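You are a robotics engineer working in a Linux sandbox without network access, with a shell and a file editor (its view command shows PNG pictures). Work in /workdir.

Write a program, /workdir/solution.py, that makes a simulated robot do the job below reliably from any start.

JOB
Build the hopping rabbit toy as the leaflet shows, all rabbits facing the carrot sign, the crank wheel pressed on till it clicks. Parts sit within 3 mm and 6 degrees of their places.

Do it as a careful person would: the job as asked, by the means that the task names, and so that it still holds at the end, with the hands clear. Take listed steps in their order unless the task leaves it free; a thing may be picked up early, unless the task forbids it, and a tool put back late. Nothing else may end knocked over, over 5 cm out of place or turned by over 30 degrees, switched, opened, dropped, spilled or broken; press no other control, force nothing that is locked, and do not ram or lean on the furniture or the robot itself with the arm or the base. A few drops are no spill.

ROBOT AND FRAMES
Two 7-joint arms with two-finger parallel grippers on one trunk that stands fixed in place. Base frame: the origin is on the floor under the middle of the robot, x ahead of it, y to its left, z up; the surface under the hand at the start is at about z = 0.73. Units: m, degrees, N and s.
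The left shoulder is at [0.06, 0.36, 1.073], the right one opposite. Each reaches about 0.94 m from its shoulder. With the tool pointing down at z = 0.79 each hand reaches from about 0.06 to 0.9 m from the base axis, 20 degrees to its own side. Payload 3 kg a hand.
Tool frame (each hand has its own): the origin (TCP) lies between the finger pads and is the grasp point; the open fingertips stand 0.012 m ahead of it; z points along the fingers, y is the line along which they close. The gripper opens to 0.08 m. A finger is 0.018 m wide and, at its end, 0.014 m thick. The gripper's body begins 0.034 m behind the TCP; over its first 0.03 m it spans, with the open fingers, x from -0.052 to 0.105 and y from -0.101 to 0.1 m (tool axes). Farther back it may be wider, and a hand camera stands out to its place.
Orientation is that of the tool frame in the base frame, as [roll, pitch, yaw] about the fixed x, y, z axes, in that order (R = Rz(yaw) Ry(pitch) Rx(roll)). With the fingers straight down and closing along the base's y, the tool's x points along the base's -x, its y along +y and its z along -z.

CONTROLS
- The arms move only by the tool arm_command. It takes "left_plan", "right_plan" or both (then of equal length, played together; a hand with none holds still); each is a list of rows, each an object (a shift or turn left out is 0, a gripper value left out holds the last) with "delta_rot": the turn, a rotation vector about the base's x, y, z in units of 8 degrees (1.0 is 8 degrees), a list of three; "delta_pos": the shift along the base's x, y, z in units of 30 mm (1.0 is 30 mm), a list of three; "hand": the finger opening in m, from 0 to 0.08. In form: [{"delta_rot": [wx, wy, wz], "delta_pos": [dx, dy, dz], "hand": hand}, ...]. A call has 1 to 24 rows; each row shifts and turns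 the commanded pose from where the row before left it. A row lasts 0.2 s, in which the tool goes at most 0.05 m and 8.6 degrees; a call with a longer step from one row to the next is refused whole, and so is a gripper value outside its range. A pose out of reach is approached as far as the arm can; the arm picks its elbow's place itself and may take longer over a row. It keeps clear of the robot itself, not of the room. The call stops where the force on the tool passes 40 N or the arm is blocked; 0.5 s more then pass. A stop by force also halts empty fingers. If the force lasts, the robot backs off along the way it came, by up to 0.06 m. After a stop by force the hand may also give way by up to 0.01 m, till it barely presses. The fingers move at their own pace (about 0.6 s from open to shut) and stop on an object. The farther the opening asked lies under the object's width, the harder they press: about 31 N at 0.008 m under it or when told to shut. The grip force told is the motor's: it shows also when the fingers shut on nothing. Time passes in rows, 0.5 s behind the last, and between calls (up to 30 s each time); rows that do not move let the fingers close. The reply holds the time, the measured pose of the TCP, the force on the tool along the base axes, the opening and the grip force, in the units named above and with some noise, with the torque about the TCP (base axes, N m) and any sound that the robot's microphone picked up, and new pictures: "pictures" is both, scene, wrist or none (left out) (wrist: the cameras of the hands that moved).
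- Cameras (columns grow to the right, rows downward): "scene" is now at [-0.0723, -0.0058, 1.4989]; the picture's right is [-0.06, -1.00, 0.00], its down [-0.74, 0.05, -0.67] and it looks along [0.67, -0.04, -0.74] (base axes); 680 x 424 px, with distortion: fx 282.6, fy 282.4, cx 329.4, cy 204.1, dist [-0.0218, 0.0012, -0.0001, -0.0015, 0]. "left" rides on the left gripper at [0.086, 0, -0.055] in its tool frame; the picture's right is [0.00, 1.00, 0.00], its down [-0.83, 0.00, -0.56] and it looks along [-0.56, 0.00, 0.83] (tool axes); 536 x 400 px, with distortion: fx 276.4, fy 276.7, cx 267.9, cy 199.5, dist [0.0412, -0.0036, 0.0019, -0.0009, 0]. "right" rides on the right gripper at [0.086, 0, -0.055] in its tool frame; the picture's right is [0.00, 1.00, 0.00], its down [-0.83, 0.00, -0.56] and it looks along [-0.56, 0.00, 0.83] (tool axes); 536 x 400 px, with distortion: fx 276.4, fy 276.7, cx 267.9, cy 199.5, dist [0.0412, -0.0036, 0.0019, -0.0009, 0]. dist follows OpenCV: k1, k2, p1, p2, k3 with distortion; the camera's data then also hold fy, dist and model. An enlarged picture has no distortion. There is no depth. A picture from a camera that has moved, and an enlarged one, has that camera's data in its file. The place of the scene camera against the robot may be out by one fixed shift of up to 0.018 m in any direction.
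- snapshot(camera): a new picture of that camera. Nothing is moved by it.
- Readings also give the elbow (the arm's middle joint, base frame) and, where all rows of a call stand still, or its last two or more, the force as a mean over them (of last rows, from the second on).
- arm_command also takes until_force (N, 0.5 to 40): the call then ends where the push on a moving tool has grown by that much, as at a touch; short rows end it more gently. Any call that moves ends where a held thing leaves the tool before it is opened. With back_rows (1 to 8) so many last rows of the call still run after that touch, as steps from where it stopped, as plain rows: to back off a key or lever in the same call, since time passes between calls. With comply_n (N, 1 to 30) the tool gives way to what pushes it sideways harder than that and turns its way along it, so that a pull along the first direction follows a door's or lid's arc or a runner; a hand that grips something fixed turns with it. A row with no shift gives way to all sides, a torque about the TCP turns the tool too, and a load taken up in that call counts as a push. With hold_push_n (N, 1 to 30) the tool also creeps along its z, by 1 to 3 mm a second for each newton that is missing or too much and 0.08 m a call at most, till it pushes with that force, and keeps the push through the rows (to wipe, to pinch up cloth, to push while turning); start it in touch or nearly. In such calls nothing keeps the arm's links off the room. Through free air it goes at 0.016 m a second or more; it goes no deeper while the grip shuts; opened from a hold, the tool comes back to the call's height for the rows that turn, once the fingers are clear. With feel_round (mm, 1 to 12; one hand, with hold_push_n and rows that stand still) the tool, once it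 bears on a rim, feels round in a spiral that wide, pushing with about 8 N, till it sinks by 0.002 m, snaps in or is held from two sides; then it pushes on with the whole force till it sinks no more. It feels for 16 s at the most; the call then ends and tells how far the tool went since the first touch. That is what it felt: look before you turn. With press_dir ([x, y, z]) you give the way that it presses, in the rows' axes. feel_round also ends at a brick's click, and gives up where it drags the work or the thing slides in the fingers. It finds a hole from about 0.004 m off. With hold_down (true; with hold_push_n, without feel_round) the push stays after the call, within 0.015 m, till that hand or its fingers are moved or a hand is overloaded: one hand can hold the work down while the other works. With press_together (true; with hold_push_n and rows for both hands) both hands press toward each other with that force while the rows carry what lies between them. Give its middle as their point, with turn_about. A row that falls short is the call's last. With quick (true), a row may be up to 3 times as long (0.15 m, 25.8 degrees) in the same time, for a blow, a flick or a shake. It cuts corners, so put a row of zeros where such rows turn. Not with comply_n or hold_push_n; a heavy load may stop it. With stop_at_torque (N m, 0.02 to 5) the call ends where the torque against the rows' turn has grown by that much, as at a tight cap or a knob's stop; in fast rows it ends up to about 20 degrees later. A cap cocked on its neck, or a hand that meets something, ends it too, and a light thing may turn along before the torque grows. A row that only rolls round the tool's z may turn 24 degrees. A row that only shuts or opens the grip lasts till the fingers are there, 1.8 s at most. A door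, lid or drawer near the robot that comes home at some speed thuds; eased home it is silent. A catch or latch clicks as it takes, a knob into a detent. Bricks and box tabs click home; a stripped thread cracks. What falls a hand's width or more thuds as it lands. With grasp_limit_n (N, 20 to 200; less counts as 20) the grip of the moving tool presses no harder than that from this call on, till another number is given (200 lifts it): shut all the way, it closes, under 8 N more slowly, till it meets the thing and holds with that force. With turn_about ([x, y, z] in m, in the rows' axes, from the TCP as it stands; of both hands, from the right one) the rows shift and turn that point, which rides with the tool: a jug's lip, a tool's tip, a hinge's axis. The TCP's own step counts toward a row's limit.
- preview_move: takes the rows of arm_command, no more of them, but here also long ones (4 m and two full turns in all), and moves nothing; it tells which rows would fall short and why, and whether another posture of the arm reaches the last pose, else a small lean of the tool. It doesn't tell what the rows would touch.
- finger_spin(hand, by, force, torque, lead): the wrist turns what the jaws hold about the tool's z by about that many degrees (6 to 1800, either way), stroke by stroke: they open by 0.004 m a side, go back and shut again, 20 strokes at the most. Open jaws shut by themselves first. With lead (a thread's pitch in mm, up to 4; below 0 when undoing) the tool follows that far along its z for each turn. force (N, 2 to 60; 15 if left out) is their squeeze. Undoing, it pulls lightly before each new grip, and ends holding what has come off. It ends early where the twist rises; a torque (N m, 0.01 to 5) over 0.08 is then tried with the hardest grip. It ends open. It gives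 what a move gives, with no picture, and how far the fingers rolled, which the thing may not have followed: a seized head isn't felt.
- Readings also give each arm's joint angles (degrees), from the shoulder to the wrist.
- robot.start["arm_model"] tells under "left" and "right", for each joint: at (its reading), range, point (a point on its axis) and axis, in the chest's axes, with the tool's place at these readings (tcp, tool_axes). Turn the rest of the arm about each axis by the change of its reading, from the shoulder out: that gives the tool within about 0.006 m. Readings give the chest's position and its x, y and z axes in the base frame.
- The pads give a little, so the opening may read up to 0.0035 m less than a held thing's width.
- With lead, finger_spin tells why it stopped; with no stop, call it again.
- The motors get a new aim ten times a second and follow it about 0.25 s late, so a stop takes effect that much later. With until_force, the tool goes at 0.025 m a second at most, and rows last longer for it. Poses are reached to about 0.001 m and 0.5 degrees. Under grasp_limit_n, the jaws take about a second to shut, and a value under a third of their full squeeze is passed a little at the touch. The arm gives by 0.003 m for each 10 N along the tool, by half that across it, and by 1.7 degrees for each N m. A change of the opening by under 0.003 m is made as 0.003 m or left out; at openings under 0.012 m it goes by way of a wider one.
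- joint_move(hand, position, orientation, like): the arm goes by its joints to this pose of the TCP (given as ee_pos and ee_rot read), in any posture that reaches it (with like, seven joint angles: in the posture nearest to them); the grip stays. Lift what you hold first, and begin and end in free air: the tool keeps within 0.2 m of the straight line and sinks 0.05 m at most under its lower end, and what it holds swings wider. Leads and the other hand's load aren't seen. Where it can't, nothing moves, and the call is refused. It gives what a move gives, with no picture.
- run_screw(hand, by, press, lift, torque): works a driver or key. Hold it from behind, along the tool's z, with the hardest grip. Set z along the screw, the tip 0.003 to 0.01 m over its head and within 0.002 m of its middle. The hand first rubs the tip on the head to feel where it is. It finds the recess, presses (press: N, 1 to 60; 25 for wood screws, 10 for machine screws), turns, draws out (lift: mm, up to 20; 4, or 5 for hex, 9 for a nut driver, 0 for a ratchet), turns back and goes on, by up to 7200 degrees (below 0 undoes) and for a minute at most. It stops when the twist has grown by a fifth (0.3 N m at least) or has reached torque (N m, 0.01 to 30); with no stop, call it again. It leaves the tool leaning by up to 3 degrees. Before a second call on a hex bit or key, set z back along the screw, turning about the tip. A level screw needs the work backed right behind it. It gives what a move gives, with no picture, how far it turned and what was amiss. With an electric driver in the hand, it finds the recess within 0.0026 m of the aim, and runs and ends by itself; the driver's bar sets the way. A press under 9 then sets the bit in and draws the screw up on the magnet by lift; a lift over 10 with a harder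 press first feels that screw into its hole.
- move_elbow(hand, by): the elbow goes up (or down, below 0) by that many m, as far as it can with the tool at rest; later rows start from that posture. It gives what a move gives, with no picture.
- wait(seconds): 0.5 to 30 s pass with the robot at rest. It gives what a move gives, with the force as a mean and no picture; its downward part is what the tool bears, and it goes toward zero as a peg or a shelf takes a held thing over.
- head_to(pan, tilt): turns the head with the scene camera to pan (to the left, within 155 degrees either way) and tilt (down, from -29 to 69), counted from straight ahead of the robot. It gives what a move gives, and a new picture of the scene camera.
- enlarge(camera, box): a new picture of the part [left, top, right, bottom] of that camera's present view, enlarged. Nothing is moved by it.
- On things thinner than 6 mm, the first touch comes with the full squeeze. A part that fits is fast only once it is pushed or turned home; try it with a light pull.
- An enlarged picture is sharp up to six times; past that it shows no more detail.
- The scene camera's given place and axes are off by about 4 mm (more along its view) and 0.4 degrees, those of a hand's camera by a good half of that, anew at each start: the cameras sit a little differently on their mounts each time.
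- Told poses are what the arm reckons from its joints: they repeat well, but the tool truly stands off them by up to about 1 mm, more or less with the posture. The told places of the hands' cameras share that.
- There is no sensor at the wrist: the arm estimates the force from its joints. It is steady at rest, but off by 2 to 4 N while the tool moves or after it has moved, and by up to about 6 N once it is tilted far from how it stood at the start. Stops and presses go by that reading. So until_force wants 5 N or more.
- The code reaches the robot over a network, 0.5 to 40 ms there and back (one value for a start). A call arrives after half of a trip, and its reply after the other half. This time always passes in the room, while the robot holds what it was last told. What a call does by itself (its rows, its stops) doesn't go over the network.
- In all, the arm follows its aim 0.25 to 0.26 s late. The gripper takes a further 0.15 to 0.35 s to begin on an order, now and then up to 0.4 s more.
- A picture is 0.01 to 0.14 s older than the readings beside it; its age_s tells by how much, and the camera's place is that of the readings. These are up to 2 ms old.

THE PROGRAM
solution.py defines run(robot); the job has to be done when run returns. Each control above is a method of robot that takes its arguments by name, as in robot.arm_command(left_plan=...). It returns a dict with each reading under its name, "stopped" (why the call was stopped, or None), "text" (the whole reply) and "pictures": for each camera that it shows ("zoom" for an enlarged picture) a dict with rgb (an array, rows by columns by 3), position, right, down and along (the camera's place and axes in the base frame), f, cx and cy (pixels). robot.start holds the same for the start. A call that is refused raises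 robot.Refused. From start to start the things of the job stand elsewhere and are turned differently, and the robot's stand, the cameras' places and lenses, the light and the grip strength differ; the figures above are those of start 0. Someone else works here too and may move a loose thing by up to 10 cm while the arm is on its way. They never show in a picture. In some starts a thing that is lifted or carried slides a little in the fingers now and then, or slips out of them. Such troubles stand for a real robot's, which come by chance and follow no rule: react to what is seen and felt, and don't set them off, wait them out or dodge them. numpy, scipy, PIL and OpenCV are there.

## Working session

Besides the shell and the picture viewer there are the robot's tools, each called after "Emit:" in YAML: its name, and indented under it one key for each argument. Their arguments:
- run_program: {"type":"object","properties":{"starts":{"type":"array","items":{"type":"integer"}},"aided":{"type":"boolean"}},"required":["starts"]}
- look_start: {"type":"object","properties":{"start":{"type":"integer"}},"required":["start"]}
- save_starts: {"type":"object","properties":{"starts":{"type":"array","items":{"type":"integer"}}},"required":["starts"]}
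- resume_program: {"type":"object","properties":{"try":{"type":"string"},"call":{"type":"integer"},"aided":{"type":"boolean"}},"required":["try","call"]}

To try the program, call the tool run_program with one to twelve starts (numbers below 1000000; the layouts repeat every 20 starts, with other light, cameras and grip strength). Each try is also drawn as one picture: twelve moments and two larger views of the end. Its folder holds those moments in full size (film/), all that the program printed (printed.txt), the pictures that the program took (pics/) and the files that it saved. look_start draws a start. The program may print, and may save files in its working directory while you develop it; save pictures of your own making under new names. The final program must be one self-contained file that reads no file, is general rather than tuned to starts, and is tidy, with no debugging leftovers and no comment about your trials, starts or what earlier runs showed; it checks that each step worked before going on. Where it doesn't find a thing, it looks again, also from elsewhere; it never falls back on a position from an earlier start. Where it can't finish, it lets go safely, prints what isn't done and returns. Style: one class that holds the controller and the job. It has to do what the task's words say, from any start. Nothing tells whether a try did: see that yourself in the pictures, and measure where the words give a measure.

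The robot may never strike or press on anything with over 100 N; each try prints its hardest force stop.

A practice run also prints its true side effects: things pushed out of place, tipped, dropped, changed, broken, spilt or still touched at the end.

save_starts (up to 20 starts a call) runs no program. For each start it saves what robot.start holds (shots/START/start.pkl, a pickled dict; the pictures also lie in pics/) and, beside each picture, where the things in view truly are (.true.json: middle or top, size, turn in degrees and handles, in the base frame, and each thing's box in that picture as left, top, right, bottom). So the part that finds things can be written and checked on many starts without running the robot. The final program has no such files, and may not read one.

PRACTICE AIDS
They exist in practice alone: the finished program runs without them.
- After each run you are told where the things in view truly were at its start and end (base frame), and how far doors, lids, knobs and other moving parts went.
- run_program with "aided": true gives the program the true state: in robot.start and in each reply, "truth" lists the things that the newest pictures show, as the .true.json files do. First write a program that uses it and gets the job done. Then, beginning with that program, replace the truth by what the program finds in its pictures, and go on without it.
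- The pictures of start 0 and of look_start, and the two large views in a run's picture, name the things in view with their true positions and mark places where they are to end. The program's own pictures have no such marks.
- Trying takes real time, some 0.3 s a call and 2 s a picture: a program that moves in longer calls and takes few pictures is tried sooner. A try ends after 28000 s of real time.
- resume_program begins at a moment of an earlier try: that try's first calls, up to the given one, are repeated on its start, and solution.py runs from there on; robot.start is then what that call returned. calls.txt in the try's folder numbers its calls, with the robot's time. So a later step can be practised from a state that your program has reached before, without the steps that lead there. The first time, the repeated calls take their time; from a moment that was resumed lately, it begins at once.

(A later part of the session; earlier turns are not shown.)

```bash
cd /workdir && sed -n 1,460p src/40_job.py
```

```text
# ---------------------------------------------------------------- controller and job

# The tool's pose is meant on the part, a place's pose on its parent.
Hold = namedtuple("Hold", "name side tool width")
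Place = namedtuple("Place", "parent pose depth")
Sighting = namedtuple("Sighting", "spot guesses close_up odd")


class Setback(Exception):
    """A step did not work."""


class ToyBuilder:
    OTHER = {"left": "right", "right": "left"}
    OUTWARD = {"left": 1, "right": -1}
    FAST, SLOW, CREEP = 45.0, 10.0, 2.0
    TOUCH = 12.0
    CLEARANCE = 40.0
    MAT_HEIGHT = 750.0
    ATTEMPTS = 12
    SEARCH = (0, 0, 0.3, -0.3, 0.6, -0.6, 0, 0.9, -0.9, 0.3, -0.3, 1.2, -1.2)

    NEARBY = Leeway((4, 4, 2, 0.3, 0.3, 1.5), (3, 1.2, 0.6), 15, 4)
    MOVED = Leeway((4, 4, 0.3, 0.1, 0.1, 1.5), (6, 3, 1.2), 120, 30)
    IN_FINGERS = Leeway((2, 0.3, 2, 0.7, 2, 0.7), (2.5, 1, 0.4), 40, 40, ALONG_Y)
    CAMERA_ERROR = Leeway((3, 3, 3, 0.3, 0.2, 0.3), (5, 2.5, 1))

    def __init__(self, robot):
        self.robot = robot
        self.now = robot.start
        self.mount = {side: inverse(self.tool(side)) @ told_camera(robot.start["pictures"][side]) for side in self.OTHER}
        self.shoulder = {side: 1000 * np.add(robot.start["chest position"], robot.start["arm_model"][side]["point"][0])
                         for side in self.OTHER}
        self.goal = {side: self.tool(side) for side in self.OTHER}
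        self.exits = {}
        self.head = None
        self.watch = None
        self.hold = None
        self.clicked = False
        self.random = np.random.default_rng(0)
        self.shapes, self.homes = dict(SHAPES), dict(HOMES)
        self.at = {}
        self.built = ["plinth"]

    # ------------------------------------------------------------ readings and moves

    def tool(self, side):
        pose = shift(*np.multiply(self.now[side + "_ee_pos"], 1000))
        pose[:3, :3] = Rotation.from_euler("xyz", self.now[side + "_ee_rot"], degrees=True).as_matrix()
        return pose

    def gap(self, side):
        return 1000 * self.now[side + "_finger_gap"]

    def holds(self, side):
        return self.hold is not None and self.hold.side == side

    def origin(self, side):
        """The pose that the next rows count from: the last goal, unless the tool is far from it."""
        lag = offset(self.tool(side), self.goal[side])
        return self.goal[side] @ step(lag * (1.0 if np.abs(lag).max() > 1.0 else 0.3))

    def rows(self, side, path, pace, start=None):
        here = self.origin(side) if start is None else start
        self.goal[side] = path[-1]
        return [row for leg in zip([here, *path], path) for row in rows_between(*leg, pace, 8)]

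    def play(self, plans, **options):
        """Runs the rows of one hand or both; tells why they were stopped, if they were."""
        length = max(len(rows) for rows in plans.values())
        for first in range(0, length, 24):
            batch = {side + "_plan": (rows + [{}] * length)[first:min(first + 24, length)] for side, rows in plans.items()}
            self.now = self.robot.arm_command(**batch, **options)
            stopped = self.now["stopped"]
            self.clicked |= any(word in str(self.now.get("heard")) for word in ("snap", "click"))
            if stopped:
                self.now = self.robot.wait(seconds=0.5)
                self.goal = {side: self.tool(side) for side in self.OTHER}
            self.follow_hold()
            if stopped:
                return stopped
        return None

    def follow_hold(self):
        if self.hold:
            name, side, tool, width = self.hold
            self.at[name] = self.tool(side) @ inverse(tool)
            if self.gap(side) < 0.4 * width:
                self.hold = None
                self.goal = {side: self.tool(side) for side in self.OTHER}
                raise Setback(f"the {name} slipped out of the fingers")

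    def move(self, side, *path, pace=FAST, opening=None, rest=2, start=None, **options):
        rows = self.rows(side, path, pace, start) + [{}] * rest
        if opening is not None:
            rows[0] = {**rows[0], "hand": opening / 1000}
        stopped = self.play({side: rows}, **options)
        if stopped:
            raise Setback(f"the {side} arm was stopped: {stopped}")

    def nudge(self, side, way):
        """Shifts the commanded pose by just this much, wherever the tool has got to."""
        self.move(side, shift(*way) @ self.goal[side], pace=self.CREEP, rest=1, start=self.goal[side])

    def feel_down(self, side, way, pace=SLOW / 2):
        """Lowers the commanded pose by this much or till the hand touches; tells whether it did."""
        rows = self.rows(side, [raised(self.goal[side], -way)], pace, self.goal[side])
        return self.play({side: rows + [{}]}, until_force=self.TOUCH) is not None

    def set_opening(self, side, opening):
        for _ in range(3):
            if not self.play({side: [{"hand": opening / 1000}, {}]}):
                return
        raise Setback(f"the {side} fingers are held up")

    def leave(self, side, rest=0):
        """Takes the hand slowly out of the tight place that it is in, if any."""
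        if side in self.exits:
            self.move(side, shift(*self.exits.pop(side)) @ self.tool(side), pace=self.SLOW * 0.7, rest=rest)

    def rise_needed(self, side, start, goal):
        """How far the straight way between two poses must be lifted to clear everything."""
        points, carried = [HAND_UNDERSIDE, cube((0, 0, 5), np.array([9, self.gap(side) / 2 + 15, 6]))], None
        if self.holds(side):
            carried = self.hold.name
            part = carry(inverse(self.hold.tool), self.shapes[carried].corners)
            points += [part + (12 - self.CLEARANCE) * pose[2, :3] for pose in (start, goal)]
        spin = rotation_vector(goal @ inverse(start))
        swept = np.vstack([carry(shift(*(start + share * (goal - start))[:3, 3]) @ turn(*share * spin)
                                 @ shift(*-start[:3, 3]) @ start, np.vstack(points)) for share in np.linspace(0, 1, 40)])
        rise = self.MAT_HEIGHT + 25 - swept[:, 2].min()
        for name in set(self.at) - {carried}:
            corners = self.corners(name)
            over = ((swept > corners.min(0) - 20) & (swept < corners.max(0) + 20))[:, :2].all(1)
            if over.any():
                rise = max(rise, corners[:, 2].max() + 12 - swept[over, 2].min())
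        return max(rise, 0.0)

    def way(self, side, here, goal):
        """Up, across and down."""
        height = min(max(here[2, 3], goal[2, 3]), self.MAT_HEIGHT + 230)
        start, end = (raised(pose, max(height - pose[2, 3], 0)) for pose in (here, goal))
        stops = [start, end]
        if abs(heading(start @ aimed(0)) - heading(end @ aimed(0))) > 135:
            stops.insert(1, shift(*(start + end)[:3, 3] / 2) @ aimed(0))
        rise = max(self.rise_needed(side, *leg) for leg in zip(stops, stops[1:]))
        stops = [raised(pose, rise) for pose in stops]
        return [stops[0], *stops, stops[-1], goal]

    def travel(self, side, goal, **options):
        self.leave(side)
        self.unwind(side, 95)
        start = self.tool(side)
        self.move(side, *self.way(side, start, goal), **options)
        if np.abs(offset(self.tool(side), goal)).max() > 6:
            self.move(side, *self.way(side, self.tool(side), start))
            raise Setback(f"the {side} arm falls short")

    def can_travel(self, side, *goals):
        """Whether the arm's joints and the other arm let the tool go to these poses in turn."""
        path = [self.tool(side)]
        for goal in goals:
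            path += self.way(side, path[-1], goal)
        rows = [row for leg in zip(path, path[1:]) for row in rows_between(*leg, 1000, 180)]
        return f"{side} hand would fall short" not in self.robot.preview_move(**{side + "_plan": rows})

    def unwind(self, side, limit):
        """Takes an arm whose upper link has twisted past the limit back to the posture that it began in."""
        angles = side + "_joint angles"
        if abs(self.now[angles][2]) > limit:
            self.move(side, *self.way(side, self.tool(side), self.parking(side)))
            self.now = self.robot.move_elbow(hand=side, by=0.1)
            with suppress(self.robot.Refused):
                self.now = self.robot.joint_move(hand=side, position=self.now[side + "_ee_pos"],
                                                 orientation=self.now[side + "_ee_rot"], like=self.robot.start[angles])
            self.goal[side] = self.tool(side)

    def spare_spot(self, side):
        """A free spot of the table beside the mat."""
        return self.at["mat"] @ shift(-40, self.OUTWARD[side] * 490, TABLE_Z)

    def parking(self, side):
        """A pose high beside the mat, so far ahead that the upper arm stands about upright."""
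        return shift(620, self.OUTWARD[side] * 490 + (self.at["mat"][1, 3] if self.at else 0), 1100) @ aimed(0)

    def park(self, side):
        """Takes the hand out of the way; with a part in it, it stays low over the table."""
        self.watch = None
        goal = self.spare_spot(side) @ shift(z=200) @ aimed(0) if self.holds(side) else self.parking(side)
        if np.linalg.norm(offset(self.tool(side), goal)) > 10:
            self.travel(side, goal, rest=0)
            self.unwind(side, 95 if self.holds(side) else 40)

    def make_room(self, side):
        self.leave(side)
        self.park(self.OTHER[side])

    # ------------------------------------------------------------ where things are

    def corners(self, *names):
        return np.vstack([carry(self.at[name], self.shapes[name].corners) for name in names])

    def around(self, *names):
        """Everything but these things."""
        return [(self.shapes[name], pose) for name, pose in self.at.items() if name not in names]

    def obstacles(self, *names):
        return [(TABLE, self.at["mat"]), (LEAFLET, self.at["mat"]), *self.around(*names)]

    def wrist(self, side, tool):
        """Where the arm's wrist is with the tool at this pose."""
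        flange = tool[:3, 3] - 207 * tool[:3, 2]
        arm = self.shoulder[side] - flange
        return flange + 88 * unit(arm - tool[:3, 2] * (arm @ tool[:3, 2]))

    def hand(self, side, tool=None, gap=None):
        tool, gap = self.tool(side) if tool is None else tool, gap or self.gap(side)
        return [(HAND, tool), (fingers(gap), tool), (WRIST, shift(*self.wrist(side, tool)))]

    def seat(self, name):
        part = PARTS[name]
        pose = shift(*np.subtract(part.seat, PARTS[part.parent].seat if part.parent in PARTS else 0))
        lift = 0.0
        if part.kind is RABBITS:
            x, y, z = carry(inverse(self.at["plinth"]), self.corners("cam shaft")).T
            lift = z[(abs(x) < 3) & (abs(y - part.seat[1]) < 10)].max(initial=part.seat[2]) - part.seat[2]
        return Place(part.parent, raised(pose, lift), part.depth - lift)

    def pose_of(self, place):
        return self.at[place.parent] @ place.pose

    def landmarks(self, place):
        """The things that a place is measured by."""
        if place.parent == "mat":
            return ["mat"]
        return [name for name in self.built if name.endswith(("deck", "guide"))] or self.built

    def sits_at(self, name, place, along=2.5):
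        kind = PARTS[name].kind
        limits = 2.5, along, 9 if kind is RABBITS else 2.5, 5, 180 if kind.form == "round" else 5, 5
        return any((np.abs(offset(self.at[name] @ turn(z=twin), self.pose_of(place))) < limits).all() for twin in kind.twins)

    def unroll_shaft(self):
        """Takes the shaft's roll into its shape, since it may lie in the walls any way round."""
        pose = self.at["cam shaft"]
        roll = turn(y=np.degrees(np.arctan2(-pose[2, 0], pose[2, 2])))
        self.shapes["cam shaft"] = joined((self.shapes["cam shaft"], roll))
        self.at["cam shaft"] = pose @ inverse(roll)

    # ------------------------------------------------------------ looking

    def look(self, side, *close_ups):
        """The hand camera's picture, and an enlarged one around each set of points."""
        tool = self.tool(side)
        camera, scene = tool @ self.mount[side], [(fingers(self.gap(side)), tool), *self.hand(self.OTHER[side])]
        views = [as_view(self.robot.snapshot(camera=side)["pictures"][side], camera, scene)]
        for points in close_ups:
            box = box_around(views[0], points)
            if box:
                views.append(as_view(self.robot.enlarge(camera=side, box=box)["pictures"]["zoom"], camera, scene))
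        return views

    def look_from_head(self, points):
        """An enlarged picture of the head's camera around these points."""
        box = box_around(self.head, points, 8, 1 / 6)
        reply = self.robot.enlarge(camera="scene", box=box) if box else self.robot.snapshot(camera="scene")
        return as_view(reply["pictures"]["zoom" if box else "scene"], self.head.camera, self.hand("left") + self.hand("right"))

    def facing(self, side, target, yaw, lean, distance=330):
        """The tool's pose from which the hand's camera looks at the target."""
        camera = aimed(yaw, lean) @ self.mount[side]
        return shift(*(target - camera[:3, 3] - distance * camera[:3, 2])) @ aimed(yaw, lean)

    def misplacement(self, names, views, leeway, frame=None, least=FOUND):
        """The move that takes these things, as one, to where the views show them; the leeway is the frame's."""
        frame = self.at[names[0]] if frame is None else frame
        thing = joined(*[(self.shapes[name], inverse(frame) @ self.at[name]) for name in names])
        found = find(thing, frame, views, self.around(*names), leeway)
        if found.match < least:
            raise Setback(f"the {names[0]} is not where it should be")
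        return found.pose @ inverse(frame)

    def measure(self, names, views, leeway, along=(), **options):
        """Measures these things as one; some others may go along with them."""
        change = self.misplacement(names, views, leeway, **options)
        for name in {*names, *along}:
            self.at[name] = change @ self.at[name]

    def measure_place(self, place, views):
        along = () if place.parent == "mat" else self.built
        self.measure(self.landmarks(place), views, self.NEARBY, along, least=0.45)

    def set_right(self, view, names, leeway=CAMERA_ERROR, **options):
        """The view with its camera moved so that it sees these things where they are known to be."""
        return view._replace(camera=inverse(self.misplacement(names, [view], leeway, **options)) @ view.camera)

    def post_watch(self, place):
        """Brings the free hand to where it sees the held part's face, which the holding hand sees edge on."""
        holder = self.hold.side
        side, across = self.OTHER[holder], heading(self.tool(holder) @ aimed(0)) + 90
        target = raised(self.pose_of(place), place.depth + 55)[:3, 3]
        posts = [self.facing(side, target, across + back + aside, 25) for back in (0, 180) for aside in (-30, 30)]
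        crowd = self.obstacles() + [body for height in (0, -50) for body in self.hand(holder, raised(self.tool(holder), height))]
        for post in sorted(posts, key=lambda pose: np.linalg.norm(pose[:3, 3] - self.shoulder[side])):
            free = self.strain(side, post, 0) < np.inf and not collide(self.hand(side, post @ shift(-20, 0, 20), 80), crowd)
            if free and self.can_travel(side, post):
                self.travel(side, post, opening=80)
                self.watch = side, place
                return

    def watch_views(self, name):
        """The watching hand's close-up of the part and its place, if that hand is at its post."""
        if self.watch is None:
            return []
        side, place = self.watch
        mouth = raised(self.pose_of(place), place.depth)[:3, 3]
        view = self.look(side, np.vstack([self.corners(name), cube(mouth, np.array([45, 45, 10]))]))[-1]
        return [self.set_right(view, self.landmarks(place), frame=shift(*mouth))]

    def measure_held(self, views):
        name, side, before, _ = self.hold
        self.measure([name], self.watch_views(name) + views, self.IN_FINGERS, frame=self.tool(side))
        self.hold = self.hold._replace(tool=inverse(self.at[name]) @ self.tool(side))
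        if np.abs(offset(self.hold.tool, before)).max() > 8:
            raise Setback(f"the {name} has slid in the fingers")

    def aim(self, place):
        """Measures the place and the held part in the same pictures."""
        views = self.look(self.hold.side, cube(raised(self.pose_of(place), place.depth + 10)[:3, 3], 30))
        self.measure_place(place, views)
        self.measure_held(views)

    def check(self, name, place, views, along=2.5):
        """Measures a part that should sit at this place."""
        kind = PARTS[name].kind
        roll = 10 if kind.form == "round" else 1.5
        self.measure([name], views, Leeway((1.5, 2, 2, 1.5, roll, 1.5), (4, 2, 0.8), 14, 4 * roll, kind.shape.prisms[-1].frame))
        if not self.sits_at(name, place, along):
            raise Setback(f"the {name} does not sit right")
        if kind is SHAFTS:
            self.unroll_shaft()
        elif kind is not CRANKS:
            self.at[name] = self.pose_of(place)

    # ------------------------------------------------------------ finding the kit

    def calibrate(self, side):
        """Finds where the camera sits on the hand from its view of the open fingers."""
        tool, pads = self.tool(side), pad_edges(self.gap(side))
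        halves = [carry(tool, pads.corners[pads.corners[:, 1] * sign > 0]) for sign in (1, -1)]
        views = [view._replace(scene=()) for view in self.look(side, *halves)]
        guesses = search(pads, [raised(tool, height) for height in (-4, -2, 0, 2, 4)], views[0], 8, grain=0.3)
        black = np.array([(9, sign * (self.gap(side) / 2 + 7.5), z) for sign in (1, -1) for z in (-2, 2, 6)])
        fits = [fit(pads, guess, views, (3, 3, 3, 0.25, 0.25, 0.25), spans=(1.5, 0.6, 0.25), prior=tool)
                for guess in guesses]
        found = max(fits, key=lambda each: each.match - colour_at(views[0], carry(each.pose, black)).mean() / 200)
        if found.match > FOUND:
            self.mount[side] = inverse(found.pose) @ views[0].camera

    def survey(self, picture):
        """Finds the mat with the kit on it, first in the head's picture, then from both hands."""
        self.head = as_view(picture, told_camera(picture), self.hand("left") + self.hand("right"))
        rough, score = find_mat(self.head, self.MAT_HEIGHT)
        if score < 0.25:
            raise Setback("the mat is not in sight")
        seen = mat = levelled(fit(KIT, rough, [self.head], (20, 20, 1, 0.3, 0.3, 3), spans=(25, 12, 6)).pose)
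        self.play({side: [{"hand": 0.08}] + self.rows(side, [mat @ shift(-60, sign * 200, 230) @ aimed(0)], self.FAST) + [{}] * 3
                   for side, sign in self.OUTWARD.items()})
        for side in self.OTHER:
            self.calibrate(side)
            views = self.look(side)
            guesses = search(KIT, [mat @ turn(z=yaw) for yaw in (-2, 0, 2)], views[0], 60, count=2, grain=0.8)
            found = best_fit(KIT, guesses, views, (5, 5, 5, 0.3, 0.3, 2), [(HOLDERS, mat)], (8, 4, 2, 1))
            if found.match < 0.5:
                raise Setback("the kit is not on the mat")
            mat = levelled(found.pose)
        self.at = {name: mat @ shift(*home) for name, home in self.homes.items()}
        self.head = self.head._replace(camera=mat @ inverse(seen) @ self.head.camera)
        self.head = self.set_right(self.head, list(self.at), Leeway((25, 25, 25, 0.4, 0.4, 1), (16, 10, 6, 6)), least=0)
        self.tell_rabbits()

    def tell_rabbits(self):
        """Names the rabbits in the holders by their colours and sees which way each one faces."""
        tints = {"yellow rabbit": (0, 1, -1), "pink rabbit": (1, -1, 0), "white rabbit": (0, 0, 0)}
        view = self.look("left", self.corners(*tints))[-1]
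        seen = []
        for name in tints:
            poses = [self.at[name], self.at[name] @ turn(z=180)]
            matches = [fit(RABBIT, pose, [view], (2, 2, 1, 1, 1, 2), self.around(name), (3, 1.2)).match for pose in poses]
            colour = np.median(colour_at(view, carry(self.at[name], cube((-2.5, 0, 78), np.array([0, 6, 5])))), 0)
            seen.append((colour / colour.sum(), poses[int(matches[1] > matches[0] + 0.15)], self.homes[name]))
        for name, tint in tints.items():
            _, self.at[name], self.homes[name] = seen.pop(int(np.argmax([entry[0] @ tint for entry in seen])))

    def find_kit(self):
        pan, tilt_down = self.robot.start["head pan, tilt"]
        picture = self.robot.start["pictures"]["scene"]
        for aside in (0, 25, -25, 50, -50, 0):
            try:
                return self.survey(picture)
            except Setback as trouble:
                print(f"{trouble}; looking again")
            for side in self.OTHER:
                self.park(side)
            picture = self.robot.head_to(pan=pan + aside, tilt=tilt_down)["pictures"]["scene"]
        raise Setback("the kit was not found")

    # ------------------------------------------------------------ finding things again

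    def look_over(self, side, tool):
        self.make_room(side)
        self.travel(side, tool, opening=80)

    def nearer_hand(self, point):
        return "left" if carry(inverse(self.at["mat"]), point)[1] > 0 else "right"

    def resurvey(self, name):
        """Measures the mat and the toy anew with a free hand, since both lie loose."""
        side = self.OTHER[self.hold.side] if self.hold else self.nearer_hand(self.at[name][:3, 3])
        self.look_over(side, self.facing(side, self.at["plinth"][:3, 3], -20 * self.OUTWARD[side], 0, 380))
        views = self.look(side, self.corners(*self.built))
        self.measure(["mat", *[other for other in PARTS if other not in (name, *self.built)]], views[:1], self.MOVED, least=0.45)
        self.measure(self.built, views, self.MOVED, least=0.45)

    def lookouts(self, *targets):
        """Hands and their poses for looking at the targets, first from the front, then from the side."""
        for yaw, target in product((-25, 35, -85), targets):
            side = self.nearer_hand(target)
            tool = self.facing(side, target, yaw * self.OUTWARD[side], 0, 350)
            if self.strain(side, tool, 0) < np.inf:
                yield side, tool

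    def overview(self, side, name):
        """The hand's picture, with the camera set right by the things other than this part, and what is odd in it."""
        view = self.set_right(self.look(side)[0], [other for other in self.at if other != name], least=0)
        return view, oddness(view, self.at["mat"], self.around(name, "mat"))

    def close_up(self, side, view, name, *centres):
        half = 0.8 * bounding_ball(self.shapes[name])[1] + 20
        return self.look(side, np.vstack([cube(centre, half) for centre in centres]))[-1]._replace(camera=view.camera)

    def sightings(self, name, side, likely):
        """Where the hand's camera may be seeing the part: near one of the likely poses, or anywhere."""
        thing, others, (view, odd) = self.shapes[name], self.obstacles(name), self.overview(side, name)
        middle, radius = bounding_ball(thing)
        found = []
        for pose in likely:
            if in_frame(view, project(view, carry(pose, middle))[0], 0):
                close_up = self.close_up(side, view, name, carry(pose, middle))
                pose, match = likeliest(thing, [pose], [close_up], others)
                if match > PLAUSIBLE:
                    found.append(Sighting(carry(pose, middle), [pose], close_up, odd))
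        return found + [Sighting(spot, [], self.close_up(side, view, name, spot), odd) for spot in odd_spots(odd, others, radius)]

    def confirm(self, name, sighting):
        """Looks at a sighting from elsewhere and fits the part to both views."""
        thing, others, spot = self.shapes[name], self.obstacles(name), sighting.spot
        middle, _ = bounding_ball(thing)
        sight, nearby = unit(spot - sighting.odd.camera[:3, 3]), cube(spot + [0, 0, 15], 10)
```

```bash
cd /workdir && sed -n 460,901p src/40_job.py
```

```text
        sight, nearby = unit(spot - sighting.odd.camera[:3, 3]), cube(spot + [0, 0, 15], 10)

        def worth(lookout):
            eye = (lookout[1] @ self.mount[lookout[0]])[:3, 3]
            return (in_sight(nearby, eye, others).mean() + 0.1) * min(np.linalg.norm(np.cross(eye - spot, sight)), 180)

        side, tool = max(self.lookouts(spot), key=worth, default=(None, None))
        if side is None:
            return Fit(None, 0.0)
        self.look_over(side, tool)
        view, odd = self.overview(side, name)
        guesses = sighting.guesses + by_silhouettes(thing, PARTS[name].kind.twins, spot, [sighting.odd, odd], self.random)
        close_up = self.close_up(side, view, name, *[carry(guess, middle) for guess in guesses[:3]])
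        return likeliest(thing, guesses, [sighting.close_up, close_up], others)

    def locate(self, name):
        """Seeks a part that may have fallen or been moved."""
        likely = [self.at[name], self.pose_of(self.seat(name)), self.at["mat"] @ shift(*self.homes[name])]
        targets = [(likely[0] + likely[2])[:3, 3] / 2, *[self.spare_spot(side)[:3, 3] for side in self.OTHER]]
        for side, tool in self.lookouts(*[np.r_[target[:2], self.MAT_HEIGHT] for target in targets]):
            self.look_over(side, tool)
            for sighting in self.sightings(name, side, likely):
                found = self.confirm(name, sighting)
                if found.match > PLAUSIBLE:
                    self.at[name] = found.pose
                    if name == "cam shaft":
                        self.unroll_shaft()
                    return
        raise Setback(f"the {name} was not found")

    # ------------------------------------------------------------ choosing how to take a part

    def strain(self, side, tool, rise):
        """How awkward a pose of the tool and the rise from it are for the arm."""
        lean, yaw = tilt(tool @ aimed(0)), abs(heading(tool @ aimed(0)))
        if lean > 61 or yaw > 135:
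            return np.inf
        spare = 719 - max(np.linalg.norm(self.wrist(side, raised(tool, height)) - self.shoulder[side]) for height in (0, rise))
        return np.inf if spare < 2 else lean + yaw / 10 + 20 * max(12 - spare, 0)

    def opening(self, hold):
        return min(hold.width + 18, 80)

    def has_room(self, hold, pose):
        """Whether the hand can come to the part at this pose, see it, close on it and leave it."""
        thing, others, tool = self.shapes[hold.name], self.obstacles(hold.name), pose @ hold.tool
        if collide(self.hand(hold.side, tool, hold.width + 3), [(thing, pose)]):
            return False
        if any(collide(self.hand(hold.side, backed(tool, way), self.opening(hold)), [*others, (thing, pose)]) for way in (0, 15, 35)):
            return False
        return in_sight(carry(pose, thing.corners), (tool @ self.mount[hold.side])[:3, 3], others).mean() > 0.1

    def strain_at(self, hold, place):
        if place.parent == "cam shaft":
            usual = next(self.usual_holds(hold.name, None))[1]
            if hold.side != usual.side or np.abs(offset(hold.tool, usual.tool)).max() > 8:
                return np.inf
        return self.strain(hold.side, self.pose_of(place) @ hold.tool, place.depth + self.CLEARANCE)

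    def suits(self, hold, place):
        return self.strain_at(hold, place) < np.inf and self.has_room(hold, self.pose_of(place))

    def usual_holds(self, name, _):
        kind = PARTS[name].kind
        for order, grip in enumerate(kind.grips):
            for lean in range(grip.leans[0], grip.leans[1] + 1, 5):
                tool = shift(*grip.point) @ shift(z=lean / 10) @ aimed(grip.yaw, lean) @ shift(z=-GROOVE)
                yield 12 * order, Hold(name, grip.side, tool, kind.width)

    def all_holds(self, name, pose):
        """The usual holds, and pinches from every side with the fingertips more or less far past their point."""
        yield from self.usual_holds(name, pose)
        for pinch, flip, angle in product(PARTS[name].kind.pinches, (0, 180), np.arange(0, 360, 7.5)):
            tool = pose @ shift(*pinch.point) @ aimed(pinch.yaw + flip, angle) @ shift(z=-GROOVE)
            if tool[2, 2] < -0.45:
                for side, bite in product(self.OTHER, (7, 4, 1.7)):
                    way = 10 * abs(tool[2, 0]) - 7 * tool[2, 2] - bite
                    yield 60 - 5 * bite, Hold(name, side, inverse(pose) @ backed(tool, way), pinch.width)

    def options(self, holds, name, pose, place):
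        """The holds that take the part from this pose to the place, easiest first, each with the part's pose."""
        options = []
        for twin in PARTS[name].kind.twins:
            start = pose @ turn(z=twin)
            for cost, hold in holds(name, start):
                cost += self.strain(hold.side, start @ hold.tool, 60) + bool(twin)
                if cost < np.inf:
                    options.append((cost + self.strain_at(hold, place), hold, start))
        return ((hold, start) for cost, hold, start in sorted(options, key=lambda option: option[0])
                if cost < np.inf and self.has_room(hold, start) and self.has_room(hold, self.pose_of(place)))

    def places(self, name):
        """The part's seat, then the places where it can be put down to be taken anew."""
        kind = PARTS[name].kind
        seats = [name] + [other for other in PARTS if PARTS[other].kind is kind and other not in (name, *self.built)]
        spots = [inverse(self.at["mat"]) @ self.spare_spot(side) @ turn(z=yaw) @ turn(*rest)
                 for rest in kind.rests if steady(kind.shape, turn(*rest)) for side in self.OTHER for yaw in range(0, 360, 45)]
        return [*map(self.seat, seats), Place("mat", shift(*self.homes[name]), kind.sunk),
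                *[Place("mat", resting(self.shapes[name], spot, TABLE_Z), 0) for spot in spots]]

    def plan(self, name):
        """A hold on the part, and its seat or a place from which another hold gets it there."""
        places, pose = self.places(name), squared(self.at[name])
        for holds in (self.usual_holds, self.all_holds):
            unusual = holds == self.all_holds
            for side in self.OTHER if unusual else ():
                self.park(side)
            for place in places:
                option = next(((hold, start) for hold, start in islice(self.options(holds, name, pose, place), 8) if not unusual
                               or self.can_travel(hold.side, start @ hold.tool, self.pose_of(place) @ hold.tool)), None)
                if option and (place is places[0] or any(self.options(holds, name, self.pose_of(place), places[0]))):
                    hold, self.at[name] = option
                    return hold, place
        raise Setback(f"no hand can take the {name} from where it is")

    # ------------------------------------------------------------ handling parts

    def pick(self, hold):
        name, side = hold.name, hold.side

        def grasp():
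            return squared(self.at[name]) @ hold.tool

        self.make_room(side)
        self.travel(side, backed(grasp(), 45), opening=self.opening(hold))
        self.measure([name], self.look(side, self.corners(name)), self.NEARBY)
        self.exits[side] = (backed(grasp(), 45) - grasp())[:3, 3]
        self.move(side, backed(grasp(), 35), grasp(), pace=self.SLOW, until_force=self.TOUCH)
        self.measure([name], self.look(side, self.corners(name)), Leeway((1, 1, 1, 0.3, 0.3, 1), (2, 0.8)), least=0.45)
        if np.abs(offset(grasp(), self.tool(side))[:3]).max() > 1.0:
            self.move(side, grasp())
        self.set_opening(side, 0)
        if not max(0.4 * hold.width, hold.width - 5) < self.gap(side) < hold.width + 3:
            self.set_opening(side, self.opening(hold))
            raise Setback(f"the fingers did not close on the {name}")
        self.hold = hold
        self.exits[side] = 0, 0, 32

    def release(self):
        hold, self.hold = self.hold, None
        tool = self.tool(hold.side)
        self.exits[hold.side] = (backed(tool, 40) - tool)[:3, 3]
        self.set_opening(hold.side, self.opening(hold))
        self.leave(hold.side, rest=2)

    def release_at(self, place):
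        name, side = self.hold.name, self.hold.side
        self.release()
        views = self.look(side, self.corners(name))
        self.check(name, place, self.watch_views(name) + views)

    def carry_to(self, pose):
        self.make_room(self.hold.side)
        self.travel(self.hold.side, pose @ self.hold.tool)

    def bring(self, *poses, pace=SLOW / 2, **options):
        self.move(self.hold.side, *[pose @ self.hold.tool for pose in poses], pace=pace, **options)

    def line_up(self, pose, point):
        """Brings a point of the held part right over its place in this pose; bobbing keeps the joints from sticking."""
        for bob in (1.5, -1.5) * 5:
            miss = (carry(pose, point) - carry(self.at[self.hold.name], point)) * [1, 1, 0]
            if (np.abs(miss @ pose[:3, :2]) < PARTS[self.hold.name].kind.within).all():
                return
            self.nudge(self.hold.side, 0.55 * miss + [0, 0, bob])

    def peck(self, pose, point, depth):
        """From over its place, lowers a point of the held part to this depth under the pose; backs off if it does not go in."""
        name, side, point = self.hold.name, self.hold.side, np.array(point, float)
        self.bring(raised(pose, 2), pace=self.CREEP)
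        self.line_up(pose, point)
        way = (carry(self.at[name], point) - carry(pose, point))[2] + depth
        self.nudge(side, (0, 0, -way))
        self.measure_held(self.look(side))
        miss = carry(self.at[name], point) - carry(pose, point)
        if miss[2] < -depth / 2 and np.abs(np.r_[miss[:2], offset(self.at[name], pose)[3:]]).max() < 2.5:
            return True
        self.nudge(side, (0, 0, max(way, 2 - miss[2])))
        return False

    def insert(self, place):
        name, side = self.hold.name, self.hold.side
        kind = PARTS[name].kind
        tight = np.eye(3)[int(kind.within[0] >= kind.within[1])]
        self.carry_to(raised(self.pose_of(place), place.depth + self.CLEARANCE))
        if kind.form == "flat":
            self.post_watch(place)
        self.aim(place)
        self.exits[side] = 0, 0, place.depth + 10
        self.bring(raised(self.pose_of(place), place.depth + 4), until_force=self.TOUCH)
        for aside in self.SEARCH:
            self.aim(place)
            if self.peck(raised(self.pose_of(place), place.depth) @ shift(*aside * tight), (0, 0, 0), 4):
                break
        else:
            raise Setback(f"the {name} does not go in")
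        bottom = self.pose_of(place)[2, 3]
        if not self.feel_down(side, self.at[name][2, 3] - bottom - 3):
            self.feel_down(side, self.at[name][2, 3] - bottom + (-1.5 if kind is RABBITS else 1.5), self.CREEP)
        if self.at[name][2, 3] > bottom + (12 if kind is RABBITS else 4):
            raise Setback(f"the {name} is held up on its way in")
        self.release_at(place)

    def set_down(self, place):
        side = self.hold.side
        self.carry_to(raised(self.pose_of(place), self.CLEARANCE))
        self.measure_held(self.look(side))
        self.exits[side] = 0, 0, self.CLEARANCE
        self.bring(raised(self.pose_of(place), 10), until_force=self.TOUCH)
        self.feel_down(side, 11.5, self.CREEP)
        self.release_at(place)

    # ------------------------------------------------------------ the crank wheel

    def push_on_brace(self):
        return float(np.dot(self.now["left_force"], self.at["cam shaft"][:3, 1]))

    def brace_shaft(self):
        """Sets the left fingers astride the shaft, behind the middle cam; tells the idle reading of the push on them."""
        def fork(back):
            return levelled(self.at["cam shaft"]) @ shift(0, CAM_Y[1] + 7.5 + back, -1) @ aimed(-90, 20) @ shift(9, 0, -10)

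        self.travel("left", raised(fork(8), 45), opening=15)
        self.measure_place(self.seat("crank wheel"), self.look("left"))
        self.exits["left"] = 4 * self.at["cam shaft"][:3, 1] + [0, 0, 60]
        self.move("left", raised(fork(8), 35), fork(6), fork(0.5), pace=self.SLOW)
        return self.push_on_brace()

    def squeeze_hands(self, way):
        """Moves both hands by this much toward each other along the shaft."""
        along = self.at["cam shaft"][:3, 1]
        self.play({side: [{"delta_pos": list(-sign * way * along / 4 / 30)}] * 4 + [{}] for side, sign in self.OUTWARD.items()})

    def fit_crank(self, place):
        def before(back, across=0.0, up=0.0):
            return self.pose_of(place) @ shift(across, -back, up)

        self.clicked = False
        self.carry_to(before(55))
        idle = self.brace_shaft()
        for across, up in ((0, 0.2), (0, 1.3), (0, -1), (1.2, 0.2), (-1.2, 0.2)):
            self.measure_held(self.look("right", self.corners("crank wheel")))
            self.exits["right"] = -45 * self.at["cam shaft"][:3, 1]
            self.bring(before(21))
            views = self.look("right", cube(before(0)[:3, 3], 22))
            self.measure_held(views)
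            self.measure(["right wall"], views, Leeway((2, 2, 2, 1, 0.1, 0.3), (4, 2, 0.8, 0.4)))
            self.at["cam shaft"][2, 3] = self.at["right wall"][2, 3] + PARTS["cam shaft"].seat[2] - PARTS["right wall"].seat[2]
            self.measure(["cam shaft"], views, Leeway((1, 2, 0.01, 0.01, 0.3, 0.2), (3, 1.2, 0.5)), least=0.45)
            self.bring(before(17, across, up), before(5, across, up), pace=self.CREEP)
            if self.push_on_brace() - idle < 3:
                break
            self.bring(before(55))
        else:
            raise Setback("the crank wheel does not go on")
        self.bring(before(0, 0, up), pace=self.CREEP)
        self.release()
        self.check("crank wheel", place, self.look("right", self.corners("crank wheel")), along=10)
        self.press_crank(idle)

    def press_crank(self, idle):
        """Presses the wheel on with the shut right fingers against the bracing left ones, till it clicks."""
        place = self.seat("crank wheel")

        def presser(back):
            return levelled(self.pose_of(place)) @ shift(0, -17 - back, 0) @ aimed(-90, -15) @ shift(-9, 0, -10)

        self.travel("right", raised(presser(16), 40), opening=0)
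        self.exits["right"] = [0, 0, 30] - 25 * self.at["cam shaft"][:3, 1]
        self.move("right", raised(presser(16), 10), presser(12), presser(0), pace=self.SLOW / 2)
        way = 0.0
        while not self.clicked and way < 22 and self.push_on_brace() - idle < 31:
            self.squeeze_hands(2.0)
            way += 2.0
        self.squeeze_hands(-way - 3)
        self.leave("left")
        self.leave("right")
        self.set_opening("right", 60)
        views = self.look("right", self.corners("crank wheel"))
        self.measure(["right wall"], views, self.NEARBY, self.built)
        self.check("crank wheel", place, views)
        if not self.clicked:
            raise Setback("the crank wheel did not click")
        self.centre_handle()

    def centre_handle(self):
        """Turns the crank's handle straight down by closing the fingers loosely round it."""
        handle = levelled(self.pose_of(self.seat("crank wheel"))) @ shift(0, -31, -14)
        tool = handle @ aimed(-90, -15) @ shift(z=-7)
        if "deck" in self.built:
            tool = handle @ aimed(90, 35) @ shift(z=-7)
        back = shift(*-45 * tool[:3, 2])
        self.travel("right", back @ tool, opening=45)
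        self.exits["right"] = back[:3, 3]
        self.move("right", tool, pace=self.SLOW, until_force=self.TOUCH)
        for opening in (25, 11, 45):
            self.set_opening("right", opening)
        self.at["crank wheel"] = levelled(self.at["crank wheel"])

    # ------------------------------------------------------------ the deck

    def tab_places(self):
        """How far the tabs of the left and the right wall stand to the left of their places, seen from the head."""
        view = self.look_from_head(carry(self.at["plinth"], np.array([(0, 130, 0), (0, -150, 0), (0, 0, 130)])))
        view = self.set_right(view, ["deck"])
        self.head = self.head._replace(camera=view.camera)
        self.measure(["plinth"], [view], Leeway((3, 3, 0.1, 0.05, 0.05, 1), (5, 2.5, 1), 15, 4), self.built)
        places = []
        for name in ("left wall", "right wall"):
            self.at[name] = self.pose_of(self.seat(name))
            tab = carry(self.at[name], np.array([0, 0, 108]))
            change = self.misplacement([name], [view], Leeway((0.2, 0.3, 0.2, 2, 0.1, 0.1), (4, 2, 1)), least=0.5)
            places.append((carry(change, tab) - tab) @ self.at[name][:3, 1])
        return places

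    def fit_deck(self, place):
        """Sets the deck aslant on the left wall's tabs, then on the right wall's, then lowers it."""
        def aslant(along, y, height):
            return self.pose_of(place) @ shift(0, along + y, height) @ turn(x=-2) @ shift(y=-y)

        side = self.hold.side
        self.carry_to(aslant(0, WALL_Y, place.depth + self.CLEARANCE))
        self.measure_held(self.look(side))
        self.exits[side] = 0, 0, place.depth + 15
        self.bring(aslant(0, WALL_Y, place.depth + 9), until_force=self.TOUCH)
        for end, y in enumerate((WALL_Y, -WALL_Y)):
            for aside in self.SEARCH:
                self.measure_held(self.look(side))
                along = self.tab_places()[end] + aside
                if self.peck(aslant(along, y, place.depth), (0, y, 0), 3.4):
                    break
            else:
                raise Setback("the deck does not go on")
        self.bring(raised(self.pose_of(place), 5), raised(self.pose_of(place), -1.5), pace=self.CREEP)
        self.release_at(place)

    # ------------------------------------------------------------ the job

    def deliver(self, place):
        if place.depth == 0:
            self.set_down(place)
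        elif place.parent == "cam shaft":
            self.fit_crank(place)
        elif self.hold.name == "deck":
            self.fit_deck(place)
        else:
            self.insert(place)

    def recover(self, name, place, failures):
        """Gets the hands clear and finds things again; gives the place to try next with a part still held."""
        for side in self.OTHER:
            self.leave(side)
        if self.hold and failures > 1:
            self.resurvey(name)
        if self.hold:
            places = [each for each in (place, *self.places(name)) if failures < 3 or each.parent == "mat"]
            place = next((each for each in places if failures < 5 and self.suits(self.hold, each)), None)
            if place:
                return place
            self.withdraw()
            self.let_go()
        self.resurvey(name)
        if name == "crank wheel" and self.clicked:
            self.at[name] = self.pose_of(self.seat(name))
        else:
            self.locate(name)
        return None

    def mount_part(self, name, failures=0):
        place = None
        for _ in range(self.ATTEMPTS):
            try:
                if failures:
                    place = self.recover(name, place, failures)
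                if self.hold:
                    self.deliver(place)
                elif name == "crank wheel" and not self.clicked and self.sits_at(name, self.seat(name), along=10):
                    self.make_room("left")
                    self.press_crank(self.brace_shaft())
                elif not self.sits_at(name, self.seat(name)):
                    hold, place = self.plan(name)
                    self.pick(hold)
                    failures = 0
                    self.deliver(place)
                failures = 0
                if self.sits_at(name, self.seat(name)):
                    self.built.append(name)
                    return
            except (Setback, self.robot.Refused) as trouble:
                print(f"{trouble}; trying again")
                failures += 1
        raise Setback(f"the {name} could not be put in its place")

    def inspect(self):
        """Looks the toy over. Figures that do not sit right no longer count as built; a turned crank is turned back."""
        self.look_over("right", self.facing("right", raised(self.at["plinth"], 90)[:3, 3], 40, 25))
        self.measure(self.built, self.look("right", self.corners(*self.built)), self.NEARBY, least=0.45)
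        for name in [name for name in PARTS if name.endswith(("rabbit", "sign"))]:
            try:
                self.check(name, self.seat(name), self.look("right", self.corners(name))[-1:])
            except Setback as trouble:
                print(trouble)
                self.built.remove(name)
        self.check("crank wheel", self.seat("crank wheel"), self.look("right", self.corners("crank wheel"))[-1:])
        if abs(offset(self.at["crank wheel"], self.at["plinth"])[4]) > 5:
            self.centre_handle()

    def build(self):
        self.find_kit()
        for doubts in range(3):
            for name in PARTS:
                if name not in self.built:
                    self.mount_part(name, doubts)
            self.inspect()
            if len(self.built) > len(PARTS):
                return

    def run(self):
        for stage in (self.build, self.withdraw, self.let_go, self.withdraw):
            try:
                stage()
            except (Setback, self.robot.Refused) as trouble:
                print(trouble)
        missing = [name for name in PARTS if name not in self.built]
        print("Not done: " + ", ".join(missing) if missing else "The toy is built.")

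    def withdraw(self):
        """Takes both hands clear, a free one first."""
        for side in self.OTHER:
            self.leave(side)
        for side in sorted(self.OTHER, key=self.holds):
            self.park(side)

    def let_go(self):
        """Puts a part that is still held down by touch, however it hangs in the fingers."""
        if self.hold:
            self.feel_down(self.hold.side, self.tool(self.hold.side)[2, 3] - self.spare_spot(self.hold.side)[2, 3] - 14)
            self.release()


def run(robot):
    ToyBuilder(robot).run()
```

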